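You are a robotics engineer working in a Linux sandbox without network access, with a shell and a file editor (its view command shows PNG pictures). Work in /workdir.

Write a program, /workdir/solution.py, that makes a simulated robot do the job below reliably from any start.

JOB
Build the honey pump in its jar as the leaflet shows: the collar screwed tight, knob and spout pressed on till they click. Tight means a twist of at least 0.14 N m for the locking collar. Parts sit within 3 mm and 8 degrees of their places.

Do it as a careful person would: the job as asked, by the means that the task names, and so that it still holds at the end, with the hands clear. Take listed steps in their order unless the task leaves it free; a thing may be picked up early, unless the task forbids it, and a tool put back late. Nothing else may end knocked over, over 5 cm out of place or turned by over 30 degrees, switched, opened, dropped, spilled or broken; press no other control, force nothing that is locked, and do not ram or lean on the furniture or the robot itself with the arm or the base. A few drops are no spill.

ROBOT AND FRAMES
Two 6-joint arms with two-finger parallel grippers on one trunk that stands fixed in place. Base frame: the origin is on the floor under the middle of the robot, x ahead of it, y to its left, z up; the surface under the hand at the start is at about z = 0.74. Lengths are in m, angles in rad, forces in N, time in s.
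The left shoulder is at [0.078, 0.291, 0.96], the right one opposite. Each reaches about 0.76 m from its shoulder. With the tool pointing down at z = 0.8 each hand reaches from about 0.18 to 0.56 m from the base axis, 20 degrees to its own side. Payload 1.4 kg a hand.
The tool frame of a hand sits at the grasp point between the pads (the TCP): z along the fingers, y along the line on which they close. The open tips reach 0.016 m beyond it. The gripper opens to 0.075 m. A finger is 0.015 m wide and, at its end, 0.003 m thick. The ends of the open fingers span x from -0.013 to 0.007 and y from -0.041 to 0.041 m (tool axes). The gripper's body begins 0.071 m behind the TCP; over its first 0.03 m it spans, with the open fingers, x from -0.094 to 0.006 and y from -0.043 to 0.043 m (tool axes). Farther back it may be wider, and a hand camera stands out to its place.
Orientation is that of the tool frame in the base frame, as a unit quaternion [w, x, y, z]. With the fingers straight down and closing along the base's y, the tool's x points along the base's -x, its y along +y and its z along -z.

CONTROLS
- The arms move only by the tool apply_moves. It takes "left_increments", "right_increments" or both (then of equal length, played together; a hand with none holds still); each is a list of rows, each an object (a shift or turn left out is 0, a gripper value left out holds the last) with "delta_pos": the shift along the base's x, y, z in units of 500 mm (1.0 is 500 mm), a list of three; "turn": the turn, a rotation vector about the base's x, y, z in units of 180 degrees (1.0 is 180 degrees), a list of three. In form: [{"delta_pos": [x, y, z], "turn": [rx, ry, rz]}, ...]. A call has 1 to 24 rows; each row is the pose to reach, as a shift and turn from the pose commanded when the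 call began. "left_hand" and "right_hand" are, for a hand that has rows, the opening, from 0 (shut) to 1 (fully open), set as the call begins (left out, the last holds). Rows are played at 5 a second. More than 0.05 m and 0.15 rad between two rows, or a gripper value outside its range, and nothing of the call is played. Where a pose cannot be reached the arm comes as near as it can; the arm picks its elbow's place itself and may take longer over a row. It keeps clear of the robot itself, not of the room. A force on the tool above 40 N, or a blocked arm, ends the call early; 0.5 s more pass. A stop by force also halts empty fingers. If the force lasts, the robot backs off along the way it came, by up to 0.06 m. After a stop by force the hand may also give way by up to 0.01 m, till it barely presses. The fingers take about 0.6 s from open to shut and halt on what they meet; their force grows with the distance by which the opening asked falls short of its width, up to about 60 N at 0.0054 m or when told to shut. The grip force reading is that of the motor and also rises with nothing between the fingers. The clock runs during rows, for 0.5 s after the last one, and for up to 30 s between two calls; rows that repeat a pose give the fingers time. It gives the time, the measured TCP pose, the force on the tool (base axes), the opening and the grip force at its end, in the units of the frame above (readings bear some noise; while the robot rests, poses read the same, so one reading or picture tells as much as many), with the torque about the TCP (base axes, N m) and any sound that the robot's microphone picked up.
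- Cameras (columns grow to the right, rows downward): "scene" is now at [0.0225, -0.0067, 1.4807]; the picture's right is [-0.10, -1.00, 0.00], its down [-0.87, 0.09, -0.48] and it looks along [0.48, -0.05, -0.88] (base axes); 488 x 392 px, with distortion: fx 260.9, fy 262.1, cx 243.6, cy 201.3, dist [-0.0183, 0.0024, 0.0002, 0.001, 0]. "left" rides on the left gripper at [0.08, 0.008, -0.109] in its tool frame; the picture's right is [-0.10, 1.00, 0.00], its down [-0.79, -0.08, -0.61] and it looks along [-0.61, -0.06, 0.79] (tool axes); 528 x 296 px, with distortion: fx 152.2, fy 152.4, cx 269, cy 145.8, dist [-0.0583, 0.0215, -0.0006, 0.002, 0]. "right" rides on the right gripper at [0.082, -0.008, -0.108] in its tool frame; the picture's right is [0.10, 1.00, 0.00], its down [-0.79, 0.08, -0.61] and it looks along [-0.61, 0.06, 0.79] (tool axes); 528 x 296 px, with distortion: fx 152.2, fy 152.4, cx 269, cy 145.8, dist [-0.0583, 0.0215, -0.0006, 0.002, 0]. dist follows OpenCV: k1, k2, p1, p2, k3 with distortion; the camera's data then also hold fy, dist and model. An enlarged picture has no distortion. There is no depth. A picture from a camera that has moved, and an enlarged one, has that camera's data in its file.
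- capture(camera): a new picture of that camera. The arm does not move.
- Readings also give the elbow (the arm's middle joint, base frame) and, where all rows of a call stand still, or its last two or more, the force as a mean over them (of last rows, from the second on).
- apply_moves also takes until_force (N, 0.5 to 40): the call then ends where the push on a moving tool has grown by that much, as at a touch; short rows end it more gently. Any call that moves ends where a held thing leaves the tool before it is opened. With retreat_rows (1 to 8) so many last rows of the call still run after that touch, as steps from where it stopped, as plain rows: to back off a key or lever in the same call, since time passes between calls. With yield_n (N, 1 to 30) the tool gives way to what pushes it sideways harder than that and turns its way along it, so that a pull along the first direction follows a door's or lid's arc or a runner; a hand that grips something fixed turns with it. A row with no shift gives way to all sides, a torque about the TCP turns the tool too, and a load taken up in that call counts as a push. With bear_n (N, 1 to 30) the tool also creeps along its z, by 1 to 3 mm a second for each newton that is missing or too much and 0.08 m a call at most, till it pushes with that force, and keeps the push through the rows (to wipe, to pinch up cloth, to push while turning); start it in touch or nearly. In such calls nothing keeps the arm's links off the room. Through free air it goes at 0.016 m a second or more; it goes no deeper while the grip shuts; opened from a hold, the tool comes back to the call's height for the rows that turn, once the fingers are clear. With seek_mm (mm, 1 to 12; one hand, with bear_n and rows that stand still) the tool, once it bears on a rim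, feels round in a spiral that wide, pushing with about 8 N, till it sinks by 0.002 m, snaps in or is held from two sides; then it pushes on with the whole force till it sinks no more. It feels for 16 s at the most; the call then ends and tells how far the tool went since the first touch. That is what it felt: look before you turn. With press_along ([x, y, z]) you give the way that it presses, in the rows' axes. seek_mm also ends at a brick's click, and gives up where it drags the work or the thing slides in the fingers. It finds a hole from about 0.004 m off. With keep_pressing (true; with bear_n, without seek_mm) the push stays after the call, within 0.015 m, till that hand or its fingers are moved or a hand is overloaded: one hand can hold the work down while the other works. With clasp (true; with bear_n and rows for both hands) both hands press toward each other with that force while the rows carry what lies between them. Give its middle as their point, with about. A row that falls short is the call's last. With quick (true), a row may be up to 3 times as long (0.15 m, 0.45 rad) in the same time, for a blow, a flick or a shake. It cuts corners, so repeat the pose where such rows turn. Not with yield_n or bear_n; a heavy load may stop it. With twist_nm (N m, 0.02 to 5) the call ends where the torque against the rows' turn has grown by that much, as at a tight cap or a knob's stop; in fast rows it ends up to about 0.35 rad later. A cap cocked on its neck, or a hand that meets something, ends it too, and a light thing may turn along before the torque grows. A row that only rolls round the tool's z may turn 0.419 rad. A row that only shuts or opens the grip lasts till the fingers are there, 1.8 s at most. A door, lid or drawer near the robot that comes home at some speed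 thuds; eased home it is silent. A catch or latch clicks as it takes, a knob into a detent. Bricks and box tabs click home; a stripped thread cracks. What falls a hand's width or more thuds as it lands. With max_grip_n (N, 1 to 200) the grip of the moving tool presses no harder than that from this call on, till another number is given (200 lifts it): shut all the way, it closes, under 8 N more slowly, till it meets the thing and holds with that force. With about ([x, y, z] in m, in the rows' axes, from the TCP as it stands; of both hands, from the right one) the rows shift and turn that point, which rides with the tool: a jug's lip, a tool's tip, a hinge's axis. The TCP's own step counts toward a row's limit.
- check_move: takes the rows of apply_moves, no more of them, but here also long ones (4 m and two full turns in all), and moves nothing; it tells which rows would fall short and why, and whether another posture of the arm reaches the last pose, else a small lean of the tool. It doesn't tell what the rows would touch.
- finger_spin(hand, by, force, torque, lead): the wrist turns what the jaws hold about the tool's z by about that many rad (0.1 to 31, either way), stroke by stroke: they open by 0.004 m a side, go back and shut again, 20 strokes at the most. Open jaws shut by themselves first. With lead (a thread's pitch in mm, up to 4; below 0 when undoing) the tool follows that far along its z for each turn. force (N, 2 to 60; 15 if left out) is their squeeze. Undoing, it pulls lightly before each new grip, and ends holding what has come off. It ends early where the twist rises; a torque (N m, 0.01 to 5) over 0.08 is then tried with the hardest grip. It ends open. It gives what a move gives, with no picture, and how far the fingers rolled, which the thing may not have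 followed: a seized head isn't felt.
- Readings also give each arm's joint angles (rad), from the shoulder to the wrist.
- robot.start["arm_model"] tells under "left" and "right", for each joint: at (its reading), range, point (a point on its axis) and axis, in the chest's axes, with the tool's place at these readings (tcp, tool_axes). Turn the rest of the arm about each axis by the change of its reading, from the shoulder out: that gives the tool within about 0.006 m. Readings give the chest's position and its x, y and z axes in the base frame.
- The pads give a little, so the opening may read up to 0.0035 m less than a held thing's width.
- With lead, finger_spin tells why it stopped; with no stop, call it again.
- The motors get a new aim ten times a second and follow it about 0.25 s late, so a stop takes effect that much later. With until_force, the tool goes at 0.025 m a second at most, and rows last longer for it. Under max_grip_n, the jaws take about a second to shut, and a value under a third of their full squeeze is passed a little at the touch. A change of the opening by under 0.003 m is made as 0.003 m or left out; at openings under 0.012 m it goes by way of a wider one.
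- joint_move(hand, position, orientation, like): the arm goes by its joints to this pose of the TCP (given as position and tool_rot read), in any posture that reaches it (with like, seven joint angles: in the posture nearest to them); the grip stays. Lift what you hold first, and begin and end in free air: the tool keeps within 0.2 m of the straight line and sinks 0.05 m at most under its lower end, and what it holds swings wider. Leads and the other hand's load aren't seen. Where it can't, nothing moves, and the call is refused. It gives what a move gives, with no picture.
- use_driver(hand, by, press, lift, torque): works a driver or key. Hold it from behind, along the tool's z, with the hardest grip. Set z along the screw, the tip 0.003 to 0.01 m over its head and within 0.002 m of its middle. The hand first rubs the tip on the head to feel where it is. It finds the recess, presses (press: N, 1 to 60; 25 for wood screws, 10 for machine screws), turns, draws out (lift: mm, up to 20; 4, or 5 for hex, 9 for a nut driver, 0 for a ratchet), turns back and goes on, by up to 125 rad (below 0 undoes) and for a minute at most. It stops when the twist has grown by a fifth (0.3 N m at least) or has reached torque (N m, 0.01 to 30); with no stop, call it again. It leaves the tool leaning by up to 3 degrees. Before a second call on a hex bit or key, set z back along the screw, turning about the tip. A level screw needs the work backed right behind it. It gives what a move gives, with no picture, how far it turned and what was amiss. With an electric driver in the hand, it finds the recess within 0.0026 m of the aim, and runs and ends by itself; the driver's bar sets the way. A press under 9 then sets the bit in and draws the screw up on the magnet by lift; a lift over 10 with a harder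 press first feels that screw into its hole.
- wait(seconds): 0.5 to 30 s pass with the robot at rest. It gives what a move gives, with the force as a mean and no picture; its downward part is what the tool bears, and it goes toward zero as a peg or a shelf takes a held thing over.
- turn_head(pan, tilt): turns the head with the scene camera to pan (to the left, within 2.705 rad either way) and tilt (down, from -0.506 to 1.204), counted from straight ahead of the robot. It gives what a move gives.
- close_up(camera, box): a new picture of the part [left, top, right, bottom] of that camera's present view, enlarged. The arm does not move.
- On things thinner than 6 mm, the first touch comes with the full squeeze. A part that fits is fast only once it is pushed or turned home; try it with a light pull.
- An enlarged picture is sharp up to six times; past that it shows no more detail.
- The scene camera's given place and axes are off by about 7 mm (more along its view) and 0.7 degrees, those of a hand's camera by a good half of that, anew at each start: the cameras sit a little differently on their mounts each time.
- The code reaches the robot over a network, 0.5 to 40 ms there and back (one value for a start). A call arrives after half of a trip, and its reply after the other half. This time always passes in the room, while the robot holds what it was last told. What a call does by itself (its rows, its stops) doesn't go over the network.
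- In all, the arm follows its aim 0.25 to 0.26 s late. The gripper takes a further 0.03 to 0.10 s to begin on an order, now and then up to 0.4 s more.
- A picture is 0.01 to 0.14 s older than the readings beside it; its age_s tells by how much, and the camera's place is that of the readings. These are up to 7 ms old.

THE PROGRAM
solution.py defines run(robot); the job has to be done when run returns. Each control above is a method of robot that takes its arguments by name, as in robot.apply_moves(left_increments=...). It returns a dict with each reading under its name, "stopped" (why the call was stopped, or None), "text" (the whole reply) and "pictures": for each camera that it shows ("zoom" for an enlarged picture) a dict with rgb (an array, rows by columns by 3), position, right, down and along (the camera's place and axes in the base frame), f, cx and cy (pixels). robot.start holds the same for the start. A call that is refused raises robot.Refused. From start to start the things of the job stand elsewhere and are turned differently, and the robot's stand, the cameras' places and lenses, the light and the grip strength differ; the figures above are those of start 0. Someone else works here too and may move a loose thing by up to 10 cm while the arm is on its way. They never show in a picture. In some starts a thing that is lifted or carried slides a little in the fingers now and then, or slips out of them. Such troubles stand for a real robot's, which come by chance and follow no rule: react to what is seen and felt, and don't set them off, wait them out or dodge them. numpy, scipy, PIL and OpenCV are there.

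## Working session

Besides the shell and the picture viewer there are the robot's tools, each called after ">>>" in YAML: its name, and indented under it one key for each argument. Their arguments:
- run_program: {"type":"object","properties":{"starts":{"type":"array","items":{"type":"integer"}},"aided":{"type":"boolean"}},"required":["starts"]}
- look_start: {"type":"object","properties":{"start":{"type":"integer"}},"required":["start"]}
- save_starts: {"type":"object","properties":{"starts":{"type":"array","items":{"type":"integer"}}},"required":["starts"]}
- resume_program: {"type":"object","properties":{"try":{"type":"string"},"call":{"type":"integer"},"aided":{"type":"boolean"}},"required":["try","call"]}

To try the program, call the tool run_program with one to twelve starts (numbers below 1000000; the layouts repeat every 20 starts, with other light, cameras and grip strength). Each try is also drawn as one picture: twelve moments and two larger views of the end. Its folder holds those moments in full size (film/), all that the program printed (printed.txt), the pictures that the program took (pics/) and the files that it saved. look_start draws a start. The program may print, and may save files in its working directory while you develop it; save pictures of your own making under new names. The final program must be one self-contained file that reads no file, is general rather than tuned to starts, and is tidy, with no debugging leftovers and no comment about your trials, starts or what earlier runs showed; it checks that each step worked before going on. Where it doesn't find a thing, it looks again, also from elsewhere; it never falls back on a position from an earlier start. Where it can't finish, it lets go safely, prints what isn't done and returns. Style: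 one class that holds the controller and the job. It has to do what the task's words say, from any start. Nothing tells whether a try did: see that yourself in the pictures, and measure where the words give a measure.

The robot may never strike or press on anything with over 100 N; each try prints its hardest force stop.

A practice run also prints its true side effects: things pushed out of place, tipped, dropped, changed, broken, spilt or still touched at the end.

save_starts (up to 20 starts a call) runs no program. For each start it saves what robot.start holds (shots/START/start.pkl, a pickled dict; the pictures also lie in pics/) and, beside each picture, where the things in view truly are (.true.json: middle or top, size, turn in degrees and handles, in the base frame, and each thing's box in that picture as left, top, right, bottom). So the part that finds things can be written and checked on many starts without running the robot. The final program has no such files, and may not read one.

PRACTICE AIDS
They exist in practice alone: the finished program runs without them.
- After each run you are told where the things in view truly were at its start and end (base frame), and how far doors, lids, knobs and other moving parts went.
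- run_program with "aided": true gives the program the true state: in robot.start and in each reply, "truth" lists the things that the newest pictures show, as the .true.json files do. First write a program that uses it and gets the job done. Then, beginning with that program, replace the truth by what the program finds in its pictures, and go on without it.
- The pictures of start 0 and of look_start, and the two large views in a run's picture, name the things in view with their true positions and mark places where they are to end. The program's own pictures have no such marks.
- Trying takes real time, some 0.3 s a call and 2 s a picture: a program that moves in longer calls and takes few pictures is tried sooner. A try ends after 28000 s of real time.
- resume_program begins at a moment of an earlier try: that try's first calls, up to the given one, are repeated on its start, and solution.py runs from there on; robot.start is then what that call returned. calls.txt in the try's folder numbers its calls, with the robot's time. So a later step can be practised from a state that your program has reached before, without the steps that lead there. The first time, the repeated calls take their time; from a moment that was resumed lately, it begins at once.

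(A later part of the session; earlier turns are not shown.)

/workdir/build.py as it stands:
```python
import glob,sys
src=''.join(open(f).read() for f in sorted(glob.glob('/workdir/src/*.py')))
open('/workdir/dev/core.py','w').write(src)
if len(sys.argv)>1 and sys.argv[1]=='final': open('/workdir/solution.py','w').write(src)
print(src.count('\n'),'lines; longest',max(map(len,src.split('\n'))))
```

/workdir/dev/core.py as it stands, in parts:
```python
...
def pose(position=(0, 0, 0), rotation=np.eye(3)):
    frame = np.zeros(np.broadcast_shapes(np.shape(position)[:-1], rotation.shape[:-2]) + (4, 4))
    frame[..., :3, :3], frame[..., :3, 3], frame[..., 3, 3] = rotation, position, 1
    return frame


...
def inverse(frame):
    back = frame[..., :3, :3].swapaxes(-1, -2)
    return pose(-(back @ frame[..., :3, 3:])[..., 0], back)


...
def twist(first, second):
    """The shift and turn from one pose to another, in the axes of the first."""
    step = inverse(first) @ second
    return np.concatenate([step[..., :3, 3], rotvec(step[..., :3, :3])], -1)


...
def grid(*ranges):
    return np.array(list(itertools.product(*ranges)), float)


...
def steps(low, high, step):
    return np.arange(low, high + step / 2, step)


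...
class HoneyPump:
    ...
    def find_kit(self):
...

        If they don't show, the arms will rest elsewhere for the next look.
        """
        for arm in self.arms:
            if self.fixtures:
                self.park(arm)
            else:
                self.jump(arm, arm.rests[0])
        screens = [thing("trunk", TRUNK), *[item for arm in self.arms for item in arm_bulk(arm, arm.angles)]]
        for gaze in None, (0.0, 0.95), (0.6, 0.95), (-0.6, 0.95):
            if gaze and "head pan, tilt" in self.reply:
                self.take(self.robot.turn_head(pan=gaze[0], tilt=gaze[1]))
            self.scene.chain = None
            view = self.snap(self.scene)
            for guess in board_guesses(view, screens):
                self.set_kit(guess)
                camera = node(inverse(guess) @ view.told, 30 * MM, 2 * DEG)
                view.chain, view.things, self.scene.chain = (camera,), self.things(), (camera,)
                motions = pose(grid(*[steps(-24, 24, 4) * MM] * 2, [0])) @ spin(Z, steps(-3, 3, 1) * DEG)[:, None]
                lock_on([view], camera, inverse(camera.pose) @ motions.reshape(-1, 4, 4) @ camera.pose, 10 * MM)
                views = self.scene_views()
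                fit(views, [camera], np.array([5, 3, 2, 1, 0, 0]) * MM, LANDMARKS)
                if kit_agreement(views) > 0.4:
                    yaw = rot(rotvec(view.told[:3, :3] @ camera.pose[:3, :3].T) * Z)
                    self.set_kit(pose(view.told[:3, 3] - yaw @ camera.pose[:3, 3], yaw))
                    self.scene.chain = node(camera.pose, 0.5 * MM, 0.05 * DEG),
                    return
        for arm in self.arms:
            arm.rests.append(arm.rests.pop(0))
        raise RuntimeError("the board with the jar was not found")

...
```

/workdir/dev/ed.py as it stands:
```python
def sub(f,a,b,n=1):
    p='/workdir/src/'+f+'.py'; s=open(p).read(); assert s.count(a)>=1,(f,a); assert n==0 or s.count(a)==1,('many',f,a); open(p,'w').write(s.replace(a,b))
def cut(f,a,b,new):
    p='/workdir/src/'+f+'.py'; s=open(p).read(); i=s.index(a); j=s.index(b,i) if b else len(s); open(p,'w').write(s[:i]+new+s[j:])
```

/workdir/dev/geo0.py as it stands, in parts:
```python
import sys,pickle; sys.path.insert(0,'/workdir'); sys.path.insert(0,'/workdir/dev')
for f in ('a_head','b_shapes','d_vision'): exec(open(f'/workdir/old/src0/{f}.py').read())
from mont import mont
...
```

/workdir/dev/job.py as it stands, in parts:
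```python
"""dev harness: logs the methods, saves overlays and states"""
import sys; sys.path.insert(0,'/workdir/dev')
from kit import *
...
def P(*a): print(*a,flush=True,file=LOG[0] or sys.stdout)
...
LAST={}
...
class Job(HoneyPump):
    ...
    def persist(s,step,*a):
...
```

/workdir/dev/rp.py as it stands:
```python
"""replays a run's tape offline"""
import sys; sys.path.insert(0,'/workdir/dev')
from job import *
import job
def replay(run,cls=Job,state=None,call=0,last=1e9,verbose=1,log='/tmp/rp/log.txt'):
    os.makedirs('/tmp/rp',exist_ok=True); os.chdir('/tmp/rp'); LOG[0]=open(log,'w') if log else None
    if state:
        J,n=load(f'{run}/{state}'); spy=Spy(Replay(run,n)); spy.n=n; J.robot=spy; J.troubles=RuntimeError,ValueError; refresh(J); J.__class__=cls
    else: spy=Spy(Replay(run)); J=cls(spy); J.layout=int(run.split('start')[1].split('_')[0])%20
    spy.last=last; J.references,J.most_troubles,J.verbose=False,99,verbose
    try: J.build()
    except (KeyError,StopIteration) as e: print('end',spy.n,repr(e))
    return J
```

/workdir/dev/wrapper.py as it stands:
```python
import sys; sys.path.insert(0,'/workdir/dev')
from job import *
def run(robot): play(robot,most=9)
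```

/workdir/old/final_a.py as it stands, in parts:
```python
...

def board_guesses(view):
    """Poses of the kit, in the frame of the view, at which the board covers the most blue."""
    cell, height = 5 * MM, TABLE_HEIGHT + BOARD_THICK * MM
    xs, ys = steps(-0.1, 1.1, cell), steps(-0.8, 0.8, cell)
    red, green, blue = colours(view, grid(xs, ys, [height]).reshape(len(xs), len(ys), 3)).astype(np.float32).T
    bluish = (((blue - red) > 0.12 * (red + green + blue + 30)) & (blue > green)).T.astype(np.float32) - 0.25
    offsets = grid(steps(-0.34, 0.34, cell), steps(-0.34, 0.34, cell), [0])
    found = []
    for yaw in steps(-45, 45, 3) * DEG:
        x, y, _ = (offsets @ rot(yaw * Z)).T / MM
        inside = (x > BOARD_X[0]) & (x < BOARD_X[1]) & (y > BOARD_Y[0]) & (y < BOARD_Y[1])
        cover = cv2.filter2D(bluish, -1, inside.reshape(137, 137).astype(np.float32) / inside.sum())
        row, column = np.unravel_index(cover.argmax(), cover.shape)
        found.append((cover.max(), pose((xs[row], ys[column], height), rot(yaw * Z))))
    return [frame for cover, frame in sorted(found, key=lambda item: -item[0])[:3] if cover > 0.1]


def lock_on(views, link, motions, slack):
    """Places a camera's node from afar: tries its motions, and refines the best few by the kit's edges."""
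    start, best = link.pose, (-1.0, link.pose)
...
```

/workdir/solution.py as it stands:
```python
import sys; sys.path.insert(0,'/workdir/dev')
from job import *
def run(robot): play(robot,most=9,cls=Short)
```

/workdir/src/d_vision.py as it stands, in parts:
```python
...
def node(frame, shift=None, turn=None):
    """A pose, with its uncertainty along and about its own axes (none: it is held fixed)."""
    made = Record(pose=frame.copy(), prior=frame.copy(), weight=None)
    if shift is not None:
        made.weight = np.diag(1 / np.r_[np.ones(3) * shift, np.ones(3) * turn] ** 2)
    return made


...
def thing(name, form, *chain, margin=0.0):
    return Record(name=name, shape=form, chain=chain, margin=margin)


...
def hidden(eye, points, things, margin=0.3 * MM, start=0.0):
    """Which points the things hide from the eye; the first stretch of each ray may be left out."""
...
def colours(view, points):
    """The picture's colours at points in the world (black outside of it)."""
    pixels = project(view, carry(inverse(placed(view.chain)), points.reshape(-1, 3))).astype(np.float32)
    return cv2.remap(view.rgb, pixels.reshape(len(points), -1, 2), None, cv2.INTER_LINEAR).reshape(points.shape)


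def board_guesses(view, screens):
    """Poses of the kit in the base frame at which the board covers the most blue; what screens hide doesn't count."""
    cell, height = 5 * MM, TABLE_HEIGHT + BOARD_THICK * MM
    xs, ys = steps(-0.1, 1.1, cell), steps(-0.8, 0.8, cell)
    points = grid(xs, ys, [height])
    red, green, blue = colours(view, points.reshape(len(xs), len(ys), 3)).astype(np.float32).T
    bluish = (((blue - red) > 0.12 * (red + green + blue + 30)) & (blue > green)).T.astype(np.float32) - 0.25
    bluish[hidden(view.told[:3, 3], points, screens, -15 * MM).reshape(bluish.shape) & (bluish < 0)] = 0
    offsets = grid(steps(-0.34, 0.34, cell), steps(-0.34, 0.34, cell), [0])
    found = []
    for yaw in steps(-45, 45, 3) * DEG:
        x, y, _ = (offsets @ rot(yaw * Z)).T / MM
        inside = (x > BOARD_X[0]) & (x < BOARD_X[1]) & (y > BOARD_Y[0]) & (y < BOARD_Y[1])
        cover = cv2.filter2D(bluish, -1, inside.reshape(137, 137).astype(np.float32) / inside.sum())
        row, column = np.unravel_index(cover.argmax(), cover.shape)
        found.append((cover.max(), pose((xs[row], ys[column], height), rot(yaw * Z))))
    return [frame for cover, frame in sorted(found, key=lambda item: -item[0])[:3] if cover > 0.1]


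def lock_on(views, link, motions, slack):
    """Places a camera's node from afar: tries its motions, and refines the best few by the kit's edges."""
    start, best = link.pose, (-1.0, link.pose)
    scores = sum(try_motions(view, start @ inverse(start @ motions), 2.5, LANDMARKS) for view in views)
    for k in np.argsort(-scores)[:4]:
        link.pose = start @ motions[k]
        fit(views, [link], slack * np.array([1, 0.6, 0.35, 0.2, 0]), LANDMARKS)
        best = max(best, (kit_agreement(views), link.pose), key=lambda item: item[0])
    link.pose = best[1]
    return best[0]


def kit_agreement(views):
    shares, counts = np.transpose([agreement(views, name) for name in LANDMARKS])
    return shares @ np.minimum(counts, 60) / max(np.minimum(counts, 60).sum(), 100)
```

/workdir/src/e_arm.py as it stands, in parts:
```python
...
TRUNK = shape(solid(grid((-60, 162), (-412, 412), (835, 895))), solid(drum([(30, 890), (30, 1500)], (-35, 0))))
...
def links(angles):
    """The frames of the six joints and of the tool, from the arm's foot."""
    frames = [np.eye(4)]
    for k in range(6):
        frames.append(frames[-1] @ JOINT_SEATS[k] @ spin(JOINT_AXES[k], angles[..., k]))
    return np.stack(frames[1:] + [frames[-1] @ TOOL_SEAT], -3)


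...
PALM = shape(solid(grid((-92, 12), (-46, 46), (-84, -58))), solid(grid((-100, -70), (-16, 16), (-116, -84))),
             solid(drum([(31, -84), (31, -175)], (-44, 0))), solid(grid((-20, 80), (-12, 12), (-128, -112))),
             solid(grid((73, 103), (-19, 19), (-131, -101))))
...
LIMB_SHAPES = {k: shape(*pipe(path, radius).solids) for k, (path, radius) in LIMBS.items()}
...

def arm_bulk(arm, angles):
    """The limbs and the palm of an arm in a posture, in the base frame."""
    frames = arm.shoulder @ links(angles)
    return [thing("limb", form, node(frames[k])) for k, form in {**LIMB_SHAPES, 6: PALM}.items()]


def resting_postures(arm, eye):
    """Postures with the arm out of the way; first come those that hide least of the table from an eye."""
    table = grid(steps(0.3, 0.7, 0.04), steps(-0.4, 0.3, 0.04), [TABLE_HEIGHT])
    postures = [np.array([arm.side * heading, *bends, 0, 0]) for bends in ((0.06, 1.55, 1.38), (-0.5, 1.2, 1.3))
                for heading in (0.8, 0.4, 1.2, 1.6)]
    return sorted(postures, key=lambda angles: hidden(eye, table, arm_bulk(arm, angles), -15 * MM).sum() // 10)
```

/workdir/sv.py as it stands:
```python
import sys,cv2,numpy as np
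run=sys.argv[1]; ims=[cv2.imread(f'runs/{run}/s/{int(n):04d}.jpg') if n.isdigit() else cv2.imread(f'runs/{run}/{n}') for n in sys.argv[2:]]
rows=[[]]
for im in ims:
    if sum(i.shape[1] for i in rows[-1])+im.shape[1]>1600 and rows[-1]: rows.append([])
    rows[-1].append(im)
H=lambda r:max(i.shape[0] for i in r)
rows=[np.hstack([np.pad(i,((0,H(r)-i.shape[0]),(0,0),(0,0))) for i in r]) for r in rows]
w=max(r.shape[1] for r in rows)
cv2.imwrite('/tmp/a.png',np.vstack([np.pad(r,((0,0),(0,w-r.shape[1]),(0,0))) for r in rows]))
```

```bash
cd /workdir && export OMP_NUM_THREADS=1 OPENBLAS_NUM_THREADS=1 && cat > /tmp/e7.py <<'E'
import sys; sys.path.insert(0,'/workdir/dev')
from ed import sub, cut
cut('d_vision','def board_guesses(view, screens):','def lock_on(','''def board_guesses(view):
    """Poses of the kit, in the base frame, at which the board covers the blue and its edges meet those of the blue."""
    cell, height = 5 * MM, TABLE_HEIGHT + BOARD_THICK * MM
    xs, ys = steps(-0.1, 1.1, cell), steps(-0.8, 0.8, cell)
    red, green, blue = colours(view, grid(xs, ys, [height]).reshape(len(xs), len(ys), 3)).astype(np.float32).T
    bluish = np.float32((blue - red > 0.12 * (red + green + blue + 30)) & (blue > green)).T
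    offsets = grid(steps(-0.36, 0.36, cell), steps(-0.36, 0.36, cell), [0])
    found = []
    for yaw in steps(-45, 45, 3) * DEG:
        x, y, _ = (offsets @ rot(yaw * Z)).T / MM
        inward = np.min([x - BOARD_X[0], BOARD_X[1] - x, y - BOARD_Y[0], BOARD_Y[1] - y], 0)
        weights = np.select([inward > 30, inward > 0, inward > -30], [1, 2, -1]).reshape(145, 145)
        cover = cv2.filter2D(bluish, -1, np.float32(weights / weights.clip(0).sum()))
        row, column = np.unravel_index(cover.argmax(), cover.shape)
        found.append((cover.max(), pose((xs[row], ys[column], height), rot(yaw * Z))))
    return [frame for cover, frame in sorted(found, key=lambda item: -item[0])[:3] if cover > 0.15]


''')
sub('h_look','''        screens = [thing("trunk", TRUNK), *[item for arm in self.arms for item in arm_bulk(arm, arm.angles)]]
''','')
sub('h_look','board_guesses(view, screens):','board_guesses(view):')
sub('h_look','steps(-24, 24, 4) * MM] * 2','steps(-40, 40, 4) * MM] * 2')
sub('h_look','if kit_agreement(views) > 0.4:','if kit_agreement(views) > 0.55:')
cut('e_arm','def arm_bulk(arm, angles):',None,'''def resting_postures(arm, eye):
    """Postures with the arm out of the way; first come those that hide least of the table from an eye."""
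    table = grid(steps(0.3, 0.7, 0.04), steps(-0.4, 0.3, 0.04), [TABLE_HEIGHT])

    def screening(angles):
        frames = arm.shoulder @ links(angles)
        limbs = [thing("limb", form, node(frames[k])) for k, form in {**LIMB_SHAPES, 6: PALM}.items()]
        return hidden(eye, table, limbs, -15 * MM).sum() // 10
    return sorted([np.array([arm.side * heading, *bends, 0, 0]) for bends in ((0.06, 1.55, 1.38), (-0.5, 1.2, 1.3))
                   for heading in (0.8, 0.4, 1.2, 1.6)], key=screening)
''')
E
tail -20 src/e_arm.py; head -5 src/f_grips.py; grep -n "def arm_bulk" src/*.py
```

```text
                        beads(grid([-44], [0], (-108, -140, -170)), 33), beads([(-86, 0, -100)], 20),
                        beads(grid((0, 22, 44, 66), [0], [-120]), 8), beads(grid([88], (-7, 7), [-116]), 14.5)])
LIMBS = {1: ([(0, 0, 70), (0, 0, 264)], 42), 2: ([(0, 0, 0), (50, 0, 58), (245, 0, 60)], 38),
         3: ([(74, 0, -30), (74, 0, 100)], 42)}
LIMB_SHAPES = {k: shape(*pipe(path, radius).solids) for k, (path, radius) in LIMBS.items()}
LIMB_BEADS = {k: edge(path, radius, 45)[:, (0, 1, 2, 6)] for k, (path, radius) in LIMBS.items()}


def arm_bulk(arm, angles):
    """The limbs and the palm of an arm in a posture, in the base frame."""
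    frames = arm.shoulder @ links(angles)
    return [thing("limb", form, node(frames[k])) for k, form in {**LIMB_SHAPES, 6: PALM}.items()]


def resting_postures(arm, eye):
    """Postures with the arm out of the way; first come those that hide least of the table from an eye."""
    table = grid(steps(0.3, 0.7, 0.04), steps(-0.4, 0.3, 0.04), [TABLE_HEIGHT])
    postures = [np.array([arm.side * heading, *bends, 0, 0]) for bends in ((0.06, 1.55, 1.38), (-0.5, 1.2, 1.3))
                for heading in (0.8, 0.4, 1.2, 1.6)]
    return sorted(postures, key=lambda angles: hidden(eye, table, arm_bulk(arm, angles), -15 * MM).sum() // 10)


# ---------------------------------------------------------------- the parts and the ways to hold them

SPARE = 14 * MM
src/e_arm.py:183:def arm_bulk(arm, angles):
```

```bash
cd /workdir && export OMP_NUM_THREADS=1 OPENBLAS_NUM_THREADS=1 && python3 /tmp/e7.py && python3 build.py && cat > /tmp/k2.py <<'E'
import sys; sys.path.insert(0,'/workdir/dev')
from rp import *
class K(Short):
    def build(s): s.persist(s.find_kit)
    def scene_views(s):
        P('guess',(s.arms[0].shoulder@inverse(s.arms[0].foot))[:3,3],'lock',LAST['locked'],mm(twist(s.scene.chain[0].prior,s.scene.chain[0].pose))); return super().scene_views()
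for n in (46,1000,3034):
    J=replay(f'066_start{n}',K,last=8,log=None)
E
python3 /tmp/k2.py; cp dev/wrapper.py solution.py
```

```text
2140 lines; longest 120
guess [ 0.49  -0.045  0.754] lock 0.6078448375903535 [ 68.8  20.5 -26.6   0.5  -1.7   0.1]
   scene agreement 0.74
[7] DONE find_kit t=4
guess [ 0.46  -0.025  0.754] lock 0.623324576362893 [  2.    7.8 -34.6   0.3  -0.3   0.2]
   scene agreement 0.74
[7] DONE find_kit t=4
guess [0.59  0.05  0.754] lock 0.5737398434872167 [-41.1 -25.   45.3  -0.6   0.8  -1. ]
   scene agreement 0.78
[7] DONE find_kit t=3
```

>>> run_program:
  starts: [1003,1002,46,3006,1000,43,3034,3005]

```text
start 1003: the program ran to its end; ended at 1425 s after 1024 calls; force stops 2, the hardest at 42 N; side effects: none; picture: runs/067_start1003/film.png
truly, at the start (base frame, m): pump body middle [0.421, 0.097, 0.81], turned -10.0 degrees; valve ball middle [0.29, 0.12, 0.768], turned -90.0 degrees; valve ball middle [0.29, 0.03, 0.768], turned -90.0 degrees; pump spring middle [0.538, 0.128, 0.767], turned -32.0 degrees; pump plunger middle [0.451, 0.179, 0.796], turned -64.0 degrees; jar lid middle [0.492, -0.3, 0.768], turned 6.0 degrees; portion ring middle [0.336, -0.082, 0.759], turned -25.0 degrees; locking collar middle [0.228, -0.26, 0.761], turned -5.0 degrees; pump knob middle [0.367, -0.341, 0.766], turned 110.0 degrees; pump spout middle [0.238, -0.356, 0.752], turned -119.0 degrees; honey jar middle [0.415, -0.085, 0.799], turned -90.0 degrees; pump board middle [0.385, -0.085, 0.77], turned -90.0 degrees; green staff t-shirt middle [0.4, -0.505, 0.784], its own corners (two of the hem, then the upper outer ends) [[0.304, -0.523, 0.742], [0.415, -0.489, 0.741], [0.306, -0.603, 0.749], [0.324, -0.443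, 0.741]], the middle of its top edge [0.506, -0.535, 0.746], 12% lying open
truly, at the end (base frame, m): pump body middle [0.416, -0.084, 0.814], turned -90.0 degrees; pump plunger middle [0.416, -0.064, 0.879], turned -97.0 degrees; jar lid middle [0.416, -0.083, 0.858], turned -91.0 degrees; portion ring middle [0.416, -0.064, 0.88], turned 130.0 degrees; locking collar middle [0.416, -0.064, 0.861], turned -59.0 degrees; pump knob middle [0.416, -0.064, 0.924], turned 158.0 degrees; pump spout middle [0.379, -0.11, 0.876], turned -90.0 degrees; green staff t-shirt middle [0.4, -0.505, 0.784], its own corners (two of the hem, then the upper outer ends) [[0.304, -0.523, 0.742], [0.415, -0.489, 0.741], [0.306, -0.603, 0.749], [0.324, -0.443, 0.741]], the middle of its top edge [0.506, -0.535, 0.746], 12% lying open
Trouble: the left hand has met something.
Trouble: the spout slipped out of the fingers.
The pump is built.
real 2279 cpu 234 mem 783

start 1002: the program ran to its end; ended at 1472 s after 1036 calls; force stops 0; side effects: none; picture: runs/067_start1002/film.png
truly, at the start (base frame, m): pump body middle [0.559, 0.221, 0.81], turned -114.0 degrees; valve ball middle [0.44, 0.22, 0.768], turned -90.0 degrees; valve ball middle [0.44, 0.13, 0.768], turned -90.0 degrees; pump spring middle [0.705, 0.209, 0.751], turned -91.0 degrees; pump plunger middle [0.403, 0.265, 0.796], turned -58.0 degrees; jar lid middle [0.639, -0.198, 0.768], turned -26.0 degrees; portion ring middle [0.524, -0.216, 0.759], turned -84.0 degrees; locking collar middle [0.705, -0.007, 0.753], turned -107.0 degrees; pump knob middle [0.385, 0.033, 0.761], turned -26.0 degrees; pump spout middle [0.471, 0.006, 0.766], turned 18.0 degrees; green staff t-shirt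 middle [0.55, -0.405, 0.784], its own corners (two of the hem, then the upper outer ends) [[0.454, -0.423, 0.742], [0.565, -0.389, 0.741], [0.456, -0.503, 0.749], [0.474, -0.343, 0.741]], the middle of its top edge [0.656, -0.435, 0.746], 12% lying open; honey jar middle [0.565, 0.015, 0.799], turned -90.0 degrees; pump board middle [0.535, 0.015, 0.77], turned -90.0 degrees
truly, at the end (base frame, m): pump body middle [0.565, 0.014, 0.814], turned -91.0 degrees; pump plunger middle [0.566, 0.034, 0.879], turned -124.0 degrees; jar lid middle [0.566, 0.015, 0.858], turned -91.0 degrees; portion ring middle [0.566, 0.035, 0.88], turned -33.0 degrees; locking collar middle [0.565, 0.034, 0.861], turned -85.0 degrees; pump knob middle [0.566, 0.034, 0.924], turned 101.0 degrees; pump spout middle [0.528, -0.01, 0.876], turned -93.0 degrees; green staff t-shirt middle [0.55, -0.405, 0.784], its own corners (two of the hem, then the upper outer ends) [[0.454, -0.423, 0.742], [0.565, -0.389, 0.741], [0.456, -0.503, 0.749], [0.474, -0.343, 0.741]], the middle of its top edge [0.656, -0.435, 0.746], 12% lying open
Trouble: the spring is not home.
Trouble: the spring was not found.
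The pump is built.
real 2189 cpu 310 mem 1091

start 46: the program ran to its end; ended at 1783 s after 1140 calls; force stops 0; side effects: none; picture: runs/067_start46/film.png
truly, at the start (base frame, m): pump body middle [0.613, 0.1, 0.81], turned 26.0 degrees; valve ball middle [0.39, 0.12, 0.768], turned -90.0 degrees; valve ball middle [0.39, 0.03, 0.768], turned -90.0 degrees; pump spring middle [0.425, 0.157, 0.781], turned 116.0 degrees; pump plunger middle [0.538, 0.154, 0.796], turned 150.0 degrees; jar lid middle [0.562, -0.31, 0.768], turned 48.0 degrees; portion ring middle [0.423, -0.215, 0.759], turned 116.0 degrees; pump knob middle [0.376, -0.022, 0.766], turned 75.0 degrees; pump spout middle [0.341, -0.245, 0.76], turned -176.0 degrees; honey jar middle [0.515, -0.085, 0.799], turned -90.0 degrees; pump board middle [0.485, -0.085, 0.77], turned -90.0 degrees
truly, at the end (base frame, m): pump body middle [0.515, -0.084, 0.814], turned -92.0 degrees; pump plunger middle [0.516, -0.064, 0.879], turned 119.0 degrees; jar lid middle [0.516, -0.085, 0.858], turned -91.0 degrees; portion ring middle [0.516, -0.064, 0.88], turned 118.0 degrees; locking collar middle [0.516, -0.064, 0.861], turned 31.0 degrees; pump knob middle [0.516, -0.064, 0.924], turned 47.0 degrees; pump spout middle [0.477, -0.109, 0.876], turned -92.0 degrees; green staff t-shirt middle [0.5, -0.505, 0.784], its own corners (two of the hem, then the upper outer ends) [[0.404, -0.523, 0.742], [0.515, -0.489, 0.741], [0.406, -0.603, 0.749], [0.424, -0.443, 0.741]], the middle of its top edge [0.606, -0.535, 0.746], 12% lying open
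Trouble: the spring was not where it had been.
Trouble: the spring was not where it had been.
The pump is built.
real 2825 cpu 408 mem 1239

start 3006: the program ran to its end; ended at 1221 s after 914 calls; force stops 0; side effects: none; picture: runs/067_start3006/film.png
truly, at the start (base frame, m): pump body middle [0.613, 0.1, 0.81], turned 26.0 degrees; valve ball middle [0.39, 0.12, 0.768], turned -90.0 degrees; valve ball middle [0.39, 0.03, 0.768], turned -90.0 degrees; pump spring middle [0.425, 0.157, 0.781], turned 116.0 degrees; pump plunger middle [0.538, 0.154, 0.796], turned 150.0 degrees; jar lid middle [0.562, -0.31, 0.768], turned 49.0 degrees; portion ring middle [0.423, -0.215, 0.759], turned 116.0 degrees; pump knob middle [0.376, -0.022, 0.766], turned 75.0 degrees; pump spout middle [0.341, -0.245, 0.76], turned -176.0 degrees; honey jar middle [0.515, -0.085, 0.799], turned -90.0 degrees; pump board middle [0.485, -0.085, 0.77], turned -90.0 degrees
truly, at the end (base frame, m): pump body middle [0.515, -0.085, 0.814], turned -91.0 degrees; pump plunger middle [0.516, -0.065, 0.879], turned 107.0 degrees; jar lid middle [0.515, -0.084, 0.858], turned -90.0 degrees; portion ring middle [0.516, -0.065, 0.88], turned 4.0 degrees; locking collar middle [0.515, -0.065, 0.861], turned 37.0 degrees; pump knob middle [0.516, -0.065, 0.924], turned 49.0 degrees; pump spout middle [0.478, -0.112, 0.876], turned -88.0 degrees; green staff t-shirt middle [0.5, -0.505, 0.784], its own corners (two of the hem, then the upper outer ends) [[0.405, -0.522, 0.742], [0.515, -0.489, 0.741], [0.406, -0.603, 0.749], [0.424, -0.443, 0.741]], the middle of its top edge [0.606, -0.535, 0.746], 12% lying open
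The pump is built.
real 1990 cpu 188 mem 781

start 1000: the program ran to its end; ended at 1709 s after 1050 calls; force stops 0; side effects: none; picture: runs/067_start1000/film.png
truly, at the start (base frame, m): pump body middle [0.565, 0.084, 0.81], turned 104.0 degrees; valve ball middle [0.34, 0.17, 0.768], turned -90.0 degrees; valve ball middle [0.34, 0.08, 0.768], turned -90.0 degrees; pump spring middle [0.398, 0.25, 0.767], turned -44.0 degrees; pump plunger middle [0.459, 0.147, 0.796], turned -19.0 degrees; jar lid middle [0.53, -0.26, 0.768], turned -83.0 degrees; portion ring middle [0.316, -0.119, 0.759], turned 73.0 degrees; locking collar middle [0.426, -0.319, 0.761], turned 44.0 degrees; pump knob middle [0.573, -0.069, 0.766], turned 153.0 degrees; pump spout middle [0.281, 0.003, 0.757], turned 167.0 degrees; honey jar middle [0.465, -0.035, 0.799], turned -90.0 degrees; pump board middle [0.435, -0.035, 0.77], turned -90.0 degrees; green staff t-shirt middle [0.45, -0.455, 0.784], its own corners (two of the hem, then the upper outer ends) [[0.354, -0.473, 0.742], [0.465, -0.439, 0.741], [0.356, -0.553, 0.749], [0.374, -0.393, 0.741]], the middle of its top edge [0.556, -0.485, 0.746], 12% lying open
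truly, at the end (base frame, m): pump body middle [0.466, -0.036, 0.814], turned -90.0 degrees; pump spring middle [0.465, -0.016, 0.809], turned -109.0 degrees; pump plunger middle [0.691, 0.097, 0.749], turned 149.0 degrees; jar lid middle [0.53, -0.26, 0.768], turned -83.0 degrees; portion ring middle [0.316, -0.119, 0.759], turned 73.0 degrees; locking collar middle [0.426, -0.32, 0.761], turned 44.0 degrees; pump knob middle [0.573, -0.069, 0.766], turned 153.0 degrees; pump spout middle [0.281, 0.003, 0.757], turned 167.0 degrees; green staff t-shirt middle [0.45, -0.455, 0.784], its own corners (two of the hem, then the upper outer ends) [[0.354, -0.473, 0.742], [0.465, -0.439, 0.741], [0.356, -0.553, 0.749], [0.374, -0.393, 0.741]], the middle of its top edge [0.556, -0.485, 0.746], 12% lying open; folded green t-shirt middle [0.455, -0.794, 0.769], turned -89.0 degrees
Trouble: the plunger slipped out of the fingers.
Trouble: the fingers missed the part.
Trouble: the fingers missed the part.
Trouble: the plunger was not found.
Trouble: the plunger was not found.
Trouble: the fingers missed the part.
Trouble: the plunger was not found.
Trouble: the plunger was not found.
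Not done: fit the plunger, fit the lid, fit the collar, tighten the collar, fit the ring, fit the knob, fit the spout
real 2061 cpu 510 mem 808

start 43: the program ran to its end; ended at 1110 s after 853 calls; force stops 0; side effects: none; picture: runs/067_start43/film.png
truly, at the start (base frame, m): pump body middle [0.421, 0.097, 0.81], turned -10.0 degrees; valve ball middle [0.29, 0.12, 0.768], turned -90.0 degrees; valve ball middle [0.29, 0.03, 0.768], turned -90.0 degrees; pump spring middle [0.538, 0.128, 0.767], turned -32.0 degrees; pump plunger middle [0.451, 0.179, 0.796], turned -64.0 degrees; jar lid middle [0.492, -0.3, 0.768], turned 6.0 degrees; portion ring middle [0.336, -0.082, 0.759], turned -25.0 degrees; locking collar middle [0.228, -0.26, 0.761], turned -5.0 degrees; pump knob middle [0.367, -0.341, 0.766], turned 110.0 degrees; pump spout middle [0.238, -0.356, 0.752], turned -119.0 degrees; honey jar middle [0.415, -0.085, 0.799], turned -90.0 degrees; pump board middle [0.385, -0.085, 0.77], turned -90.0 degrees; green staff t-shirt middle [0.4, -0.505, 0.784], its own corners (two of the hem, then the upper outer ends) [[0.304, -0.523, 0.742], [0.415, -0.489, 0.741], [0.306, -0.603, 0.749], [0.324, -0.443, 0.741]], the middle of its top edge [0.506, -0.535, 0.746], 12% lying open
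truly, at the end (base frame, m): pump body middle [0.415, -0.085, 0.814], turned -92.0 degrees; pump plunger middle [0.416, -0.065, 0.879], turned -104.0 degrees; jar lid middle [0.414, -0.085, 0.858], turned -92.0 degrees; portion ring middle [0.416, -0.065, 0.88], turned 130.0 degrees; locking collar middle [0.415, -0.065, 0.861], turned -88.0 degrees; pump knob middle [0.416, -0.065, 0.924], turned 167.0 degrees; pump spout middle [0.377, -0.11, 0.876], turned -92.0 degrees; green staff t-shirt middle [0.4, -0.505, 0.784], its own corners (two of the hem, then the upper outer ends) [[0.304, -0.523, 0.742], [0.415, -0.489, 0.741], [0.306, -0.603, 0.749], [0.324, -0.443, 0.741]], the middle of its top edge [0.506, -0.535, 0.746], 12% lying open
The pump is built.
real 1780 cpu 151 mem 774

start 3034: the program ran to its end; ended at 1326 s after 981 calls; force stops 0; side effects: none; picture: runs/067_start3034/film.png
truly, at the start (base frame, m): pump body middle [0.647, 0.329, 0.81], turned -139.0 degrees; valve ball middle [0.44, 0.27, 0.768], turned -90.0 degrees; valve ball middle [0.44, 0.18, 0.768], turned -90.0 degrees; pump spring middle [0.414, 0.307, 0.781], turned -57.0 degrees; pump plunger middle [0.573, 0.183, 0.796], turned 18.0 degrees; jar lid middle [0.642, -0.11, 0.768], turned 166.0 degrees; portion ring middle [0.38, 0.155, 0.745], turned 117.0 degrees; locking collar middle [0.514, -0.221, 0.761], turned -12.0 degrees; pump knob middle [0.438, -0.252, 0.752], turned 171.0 degrees; pump spout middle [0.382, -0.058, 0.755], turned 180.0 degrees; green staff t-shirt middle [0.55, -0.355, 0.784], its own corners (two of the hem, then the upper outer ends) [[0.454, -0.373, 0.742], [0.565, -0.339, 0.741], [0.456, -0.453, 0.749], [0.474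, -0.293, 0.741]], the middle of its top edge [0.656, -0.385, 0.746], 12% lying open; honey jar middle [0.565, 0.065, 0.799], turned -90.0 degrees; pump board middle [0.535, 0.065, 0.77], turned -90.0 degrees; folded green t-shirt middle [0.555, -0.694, 0.769], turned -89.0 degrees
truly, at the end (base frame, m): pump body middle [0.565, 0.064, 0.814], turned -91.0 degrees; pump plunger middle [0.566, 0.084, 0.879], turned 9.0 degrees; jar lid middle [0.565, 0.065, 0.858], turned -90.0 degrees; portion ring middle [0.566, 0.084, 0.88], turned 108.0 degrees; locking collar middle [0.566, 0.084, 0.861], turned 90.0 degrees; pump knob middle [0.566, 0.084, 0.924], turned 77.0 degrees; pump spout middle [0.528, 0.04, 0.876], turned -93.0 degrees; green staff t-shirt middle [0.55, -0.355, 0.784], its own corners (two of the hem, then the upper outer ends) [[0.454, -0.373, 0.742], [0.565, -0.339, 0.741], [0.456, -0.453, 0.749], [0.474, -0.293, 0.741]], the middle of its top edge [0.656, -0.385, 0.746], 12% lying open; folded green t-shirt middle [0.555, -0.694, 0.769], turned -89.0 degrees
Trouble: the spring slipped out of the fingers.
The pump is built.
real 2239 cpu 195 mem 761

start 3005: the program did not end by itself; ended at 800 s after 599 calls; force stops 0; side effects: none; picture: runs/067_start3005/film.png
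truly, at the start (base frame, m): pump body middle [0.618, 0.223, 0.81], turned 170.0 degrees; valve ball middle [0.44, 0.27, 0.768], turned -90.0 degrees; valve ball middle [0.44, 0.18, 0.768], turned -90.0 degrees; pump spring middle [0.691, 0.233, 0.767], turned 13.0 degrees; pump plunger middle [0.467, 0.233, 0.796], turned -36.0 degrees; jar lid middle [0.6, -0.11, 0.768], turned -90.0 degrees; portion ring middle [0.47, -0.222, 0.745], turned -41.0 degrees; locking collar middle [0.386, -0.206, 0.76], turned -30.0 degrees; pump knob middle [0.407, 0.131, 0.766], turned -49.0 degrees; pump spout middle [0.475, -0.106, 0.766], turned -57.0 degrees; honey jar middle [0.565, 0.065, 0.799], turned -90.0 degrees; pump board middle [0.535, 0.065, 0.77], turned -90.0 degrees
truly, at the end (base frame, m): pump body middle [0.565, 0.065, 0.814], turned -91.0 degrees; pump plunger middle [0.565, 0.086, 0.879], turned -52.0 degrees; jar lid middle [0.572, 0.065, 0.876], turned -90.0 degrees; portion ring middle [0.47, -0.222, 0.745], turned -41.0 degrees; locking collar middle [0.386, -0.206, 0.76], turned -30.0 degrees; pump knob middle [0.407, 0.131, 0.766], turned -49.0 degrees; pump spout middle [0.475, -0.106, 0.766], turned -57.0 degrees; green staff t-shirt middle [0.55, -0.355, 0.784], its own corners (two of the hem, then the upper outer ends) [[0.454, -0.373, 0.742], [0.565, -0.339, 0.741], [0.456, -0.453, 0.749], [0.474, -0.293, 0.741]], the middle of its top edge [0.656, -0.385, 0.746], 12% lying open; folded green t-shirt middle [0.555, -0.694, 0.769], turned -89.0 degrees
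Trouble: the lid is not home.
```

```bash
cd /workdir; tail -25 runs/067_start3005/log.txt | cut -c1-250; cat runs/067_start3005/printed.txt | tail; tail -3 runs/067_start3005/calls.txt; free -m
```

```text
[380] confirm lid left 0.35 agree 0.73 210.2/0 [ 0.  -0.1  0.   0.   0.  -0. ]
[385]   line_up 3 [0.7 0.8 1.1] -> [-0.  -0.3 -0.6]
[387]   grasp 48.8 -> [49.8 49.1] 54N
[392] measure lid slip [-0.3  0.2  0.9  0.1 -0.2  0.3] at [-137.4  -54.2   42.9] [ 0.  -0.2] agree [0.8  0.89]
   scene agreement 0.84
[396] put lid left tilt 52 head -0 20.0 cost 3.7
[404] measure lid slip [ 0.1 -0.   0.5  0.5  0.3  0. ] at [ -0.8   8.6 195.2] [-0.1  0.6] agree [0.76 0.63 0.83] host [ 0.  -0.3  4.3] [-0.1 -0.  -0.3]
[412] measure lid slip [-0.3 -0.4  0.9 -0.9 -0.2 -0.1] at [  2.5   7.5 160.9] [-0.5 -0.2] agree [0.71 0.75 0.79] host [-0.3 -0.1  4.4] [-0.1 -0.  -0.7]
[415]   line_up 2 [2.1 1.6 1.8] -> [-0.3  0.4  0.1]
[421] measure lid slip [ 0.9  0.  -0.6  0.2 -3.  -0.1] at [  0.2   0.3 119.4] [-3.   0.2] agree [0.71 0.66 0.75] host [-0.5  0.5  4.3] [-0.1 -0.  -0.3]
[427]   line_up 6 [ 0.8 -0.4 -1.9] -> [ 0.  -0.2  1.6]
[433] measure lid slip [-0.1  0.2  0.  -0.3 -0.1 -0.1] at [  0.3   1.4 123.2] [-0.3  0. ] agree [0.72 0.72 0.76] host [-0.   0.1  4.3] [-0.1 -0.  -0.2]
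[441]   line_up 8 [0.4 1.  1.9] -> [ 1.2 -0.8  3.5]
[446] measure lid slip [ 0.4 -0.1  0.6  0.1  0.5  0. ] at [  1.2  -1.3 124.9] [0.3 0.2] agree [0.68 0.69 0.77] host [-0.2  0.4  4.3] [-0.1 -0.  -1.7]
[454]   line_up 8 [ 1.5 -1.9  3.6] -> [ 1.2 -0.2  3.5]
[456] !! ['the left tool went since the first touch: [0.006, -0.0002, -0.0064]'] 
[458]   in, offset [ 6.2 -1.7 -9.1] helpers 1
[466] watch lid 0.38 nowhere [0.33 0.41 0.4 ]
[466] TROUBLE install_lid RuntimeError('the lid is not home') leave < install
   scene agreement 0.77
[481] watch lid 0.48 nowhere [0.5  0.47]
[506] survey 8 lid 0.10 False | coll 0.54 1.8/-1 | ring 0.61 1.7/0 | knob 1.50 1.0/0 | spou 0.51 3.6/0
[532] survey 16 lid 0.06 False | coll 0.47 1.6/-1 | ring 0.61 1.6/0 | knob 1.55 1.0/0 | spou 0.47 3.6/0
[554] survey 24 lid 0.06 False | coll 0.85 1.6/-0 | ring 1.16 1.7/0 | knob 2.58 0.9/0 | spou 0.74 3.5/0
[576] survey 32 lid -0.10 False | coll 0.96 1.7/-1 | ring 1.77 1.3/0 | knob 3.92 0.9/0 | spou 0.81 3.5/0
Trouble: the lid is not home.
597 795.5 s capture
598 795.5 s close_up
599 800.4 s apply_moves
               total        used        free      shared  buff/cache   available
Mem:            3984         308        3713          13         173        3676
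Swap:              0           0           0
```

```bash
cd /workdir && for s in 1003 1002 46 1000 3034; do echo "== $s"; grep -E "TROUBLE|stopped|GONE|KIT MOVED|helpers 0|plan_drag|force on" runs/067_start$s/log.txt | cut -c1-220; done; for s in 1003 1002 46 3006 1000 43 3034 3005; do echo $s $(grep "scene agreement" runs/067_start$s/log.txt | awk '{print $3}'); done
```

```text
== 1003
[448] TROUBLE install_collar RuntimeError('the left hand has met something') line_up < close_in < pick < bring < install
[578] !! ['stopped in row 17 (right hand): the torque grew by the amount asked; the commanded pose is now the measured one'] 
[619] !! ['stopped in row 17 (right hand): the torque grew by the amount asked; the commanded pose is now the measured one'] 
[810] plan_drag None 0s
[823] !! ['stopped in row 6 (right hand): the force on the tool passed its limit at 42 N (the readings are from after the stop); the commanded pose is now the measured one'] 
[827] !! ['stopped in row 1 (right hand): the force on the tool passed its limit at 40 N (the readings are from after the stop); the commanded pose is now the measured one'] 
[864] !! ['stopped in row 16 (right hand): the held thing left the tool; the commanded pose is now the measured one'] 
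[865] TROUBLE install_spout RuntimeError('the spout slipped out of the fingers') send < drive < follow < travel < put < install
[964] !! ['the right tool went since the first touch: [-0.0001, -0.0007, -0.0102]', 'stopped in row 2 (right hand): it sank and bears again, or is held from two sides; the commanded pose is now the measured one'] 
== 1002
[235] TROUBLE install_spring RuntimeError('the spring is not home') leave < install
[361] TROUBLE install_spring RuntimeError('the spring was not found') locate < bring < install
[573] plan_drag ('right', 'tilt 56 head 37', array([  -0., -120.,    0.])) 1s
[787] !! ['stopped in row 4 (left hand): the torque grew by the amount asked; the commanded pose is now the measured one'] 
== 46
[309] TROUBLE install_spring RuntimeError('the spring was not where it had been') pick < bring < install
[324] TROUBLE install_spring RuntimeError('the spring was not where it had been') pick < bring < install
[376] !! ['the right tool went since the first touch: [-0.0054, 0.0006, -0.0311]', 'stopped in row 2 (right hand): it sank and bears again, or is held from two sides; the commanded pose is now the measured one'] 
[584] plan_drag ('right', 'tilt 53 head 68', array([ -31., -116.,    0.])) 3s
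[1082] !! ['the right tool went since the first touch: [-0.0009, -0.0021, -0.0134]', 'stopped in row 2 (right hand): it sank and bears again, or is held from two sides; the commanded pose is now the measured one'] 
== 1000
[308] !! ['heard: thud', 'stopped in row 7 (left hand): the held thing left the tool; the commanded pose is now the measured one'] 
[309] TROUBLE install_plunger RuntimeError('the plunger slipped out of the fingers') send < drive < follow < travel < put < install
[357] TROUBLE install_plunger RuntimeError('the fingers missed the part') grasp < pick < bring < install
[366] confirm plunger right -0.19 agree 0.00  GONE
[393] confirm plunger right -0.00 agree 0.24  GONE
[424] plan_drag None 0s
[443] TROUBLE install_plunger RuntimeError('the fingers missed the part') grasp < pick < bring < install
[454] confirm plunger right -0.12 agree 0.07  GONE
[571] TROUBLE install_plunger RuntimeError('the plunger was not found') locate < bring < install
[691] TROUBLE install_plunger RuntimeError('the plunger was not found') locate < bring < install
[804] TROUBLE install_plunger RuntimeError('the fingers missed the part') grasp < pick < bring < install
[813] confirm plunger right -0.13 agree 0.13  GONE
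[930] TROUBLE install_plunger RuntimeError('the plunger was not found') locate < bring < install
[1050] TROUBLE install_plunger RuntimeError('the plunger was not found') locate < bring < install
== 3034
[215] !! ['stopped in row 7 (left hand): the held thing left the tool; the commanded pose is now the measured one'] 
[216] TROUBLE install_spring RuntimeError('the spring slipped out of the fingers') send < drive < follow < travel < put < install
[939] !! ['stopped in row 9 (right hand): the arm was blocked (hand on something outside); the commanded pose is now the measured one'] 
1003 0.75 0.74 0.78 0.77 0.79 0.70 0.79 0.60 0.79 0.78 0.80 0.79 0.79 0.78 0.84 0.83 0.84 0.83 0.81 0.74 0.84 0.83 0.84 0.84 0.84 0.84
1002 0.79 0.80 0.85 0.85 0.85 0.85 0.87 0.84 0.85 0.85 0.86 0.85 0.87 0.86 0.86 0.85 0.86 0.89 0.89 0.85 0.86 0.84 0.83 0.85 0.86
46 0.75 0.75 0.79 0.76 0.73 0.77 0.81 0.77 0.81 0.80 0.81 0.81 0.82 0.80 0.79 0.82 0.81 0.83 0.81 0.82 0.82 0.83 0.81 0.82 0.82
3006 0.75 0.75 0.81 0.78 0.77 0.78 0.80 0.76 0.81 0.75 0.83 0.81 0.83 0.84 0.78 0.82 0.79 0.86 0.86 0.88 0.86 0.81 0.87
1000 0.73 0.73 0.78 0.75 0.79 0.79 0.79 0.72 0.78 0.81 0.80 0.84 0.80 0.80 0.79 0.80 0.79 0.80 0.80
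43 0.75 0.73 0.69 0.75 0.78 0.68 0.70 0.59 0.71 0.80 0.71 0.79 0.84 0.74 0.86 0.76 0.82 0.72 0.71 0.83 0.74 0.80 0.72
3034 0.78 0.78 0.81 0.74 0.84 0.79 0.82 0.81 0.83 0.81 0.83 0.70 0.83 0.86 0.83 0.77 0.85 0.85 0.84 0.81 0.82 0.83 0.88 0.81 0.83
3005 0.79 0.78 0.82 0.82 0.82 0.81 0.82 0.87 0.83 0.80 0.83 0.82 0.83 0.84 0.77
```

```bash
cd /workdir && python3 sv.py 067_start3005 421 446 466
```

```text
(no output)
```

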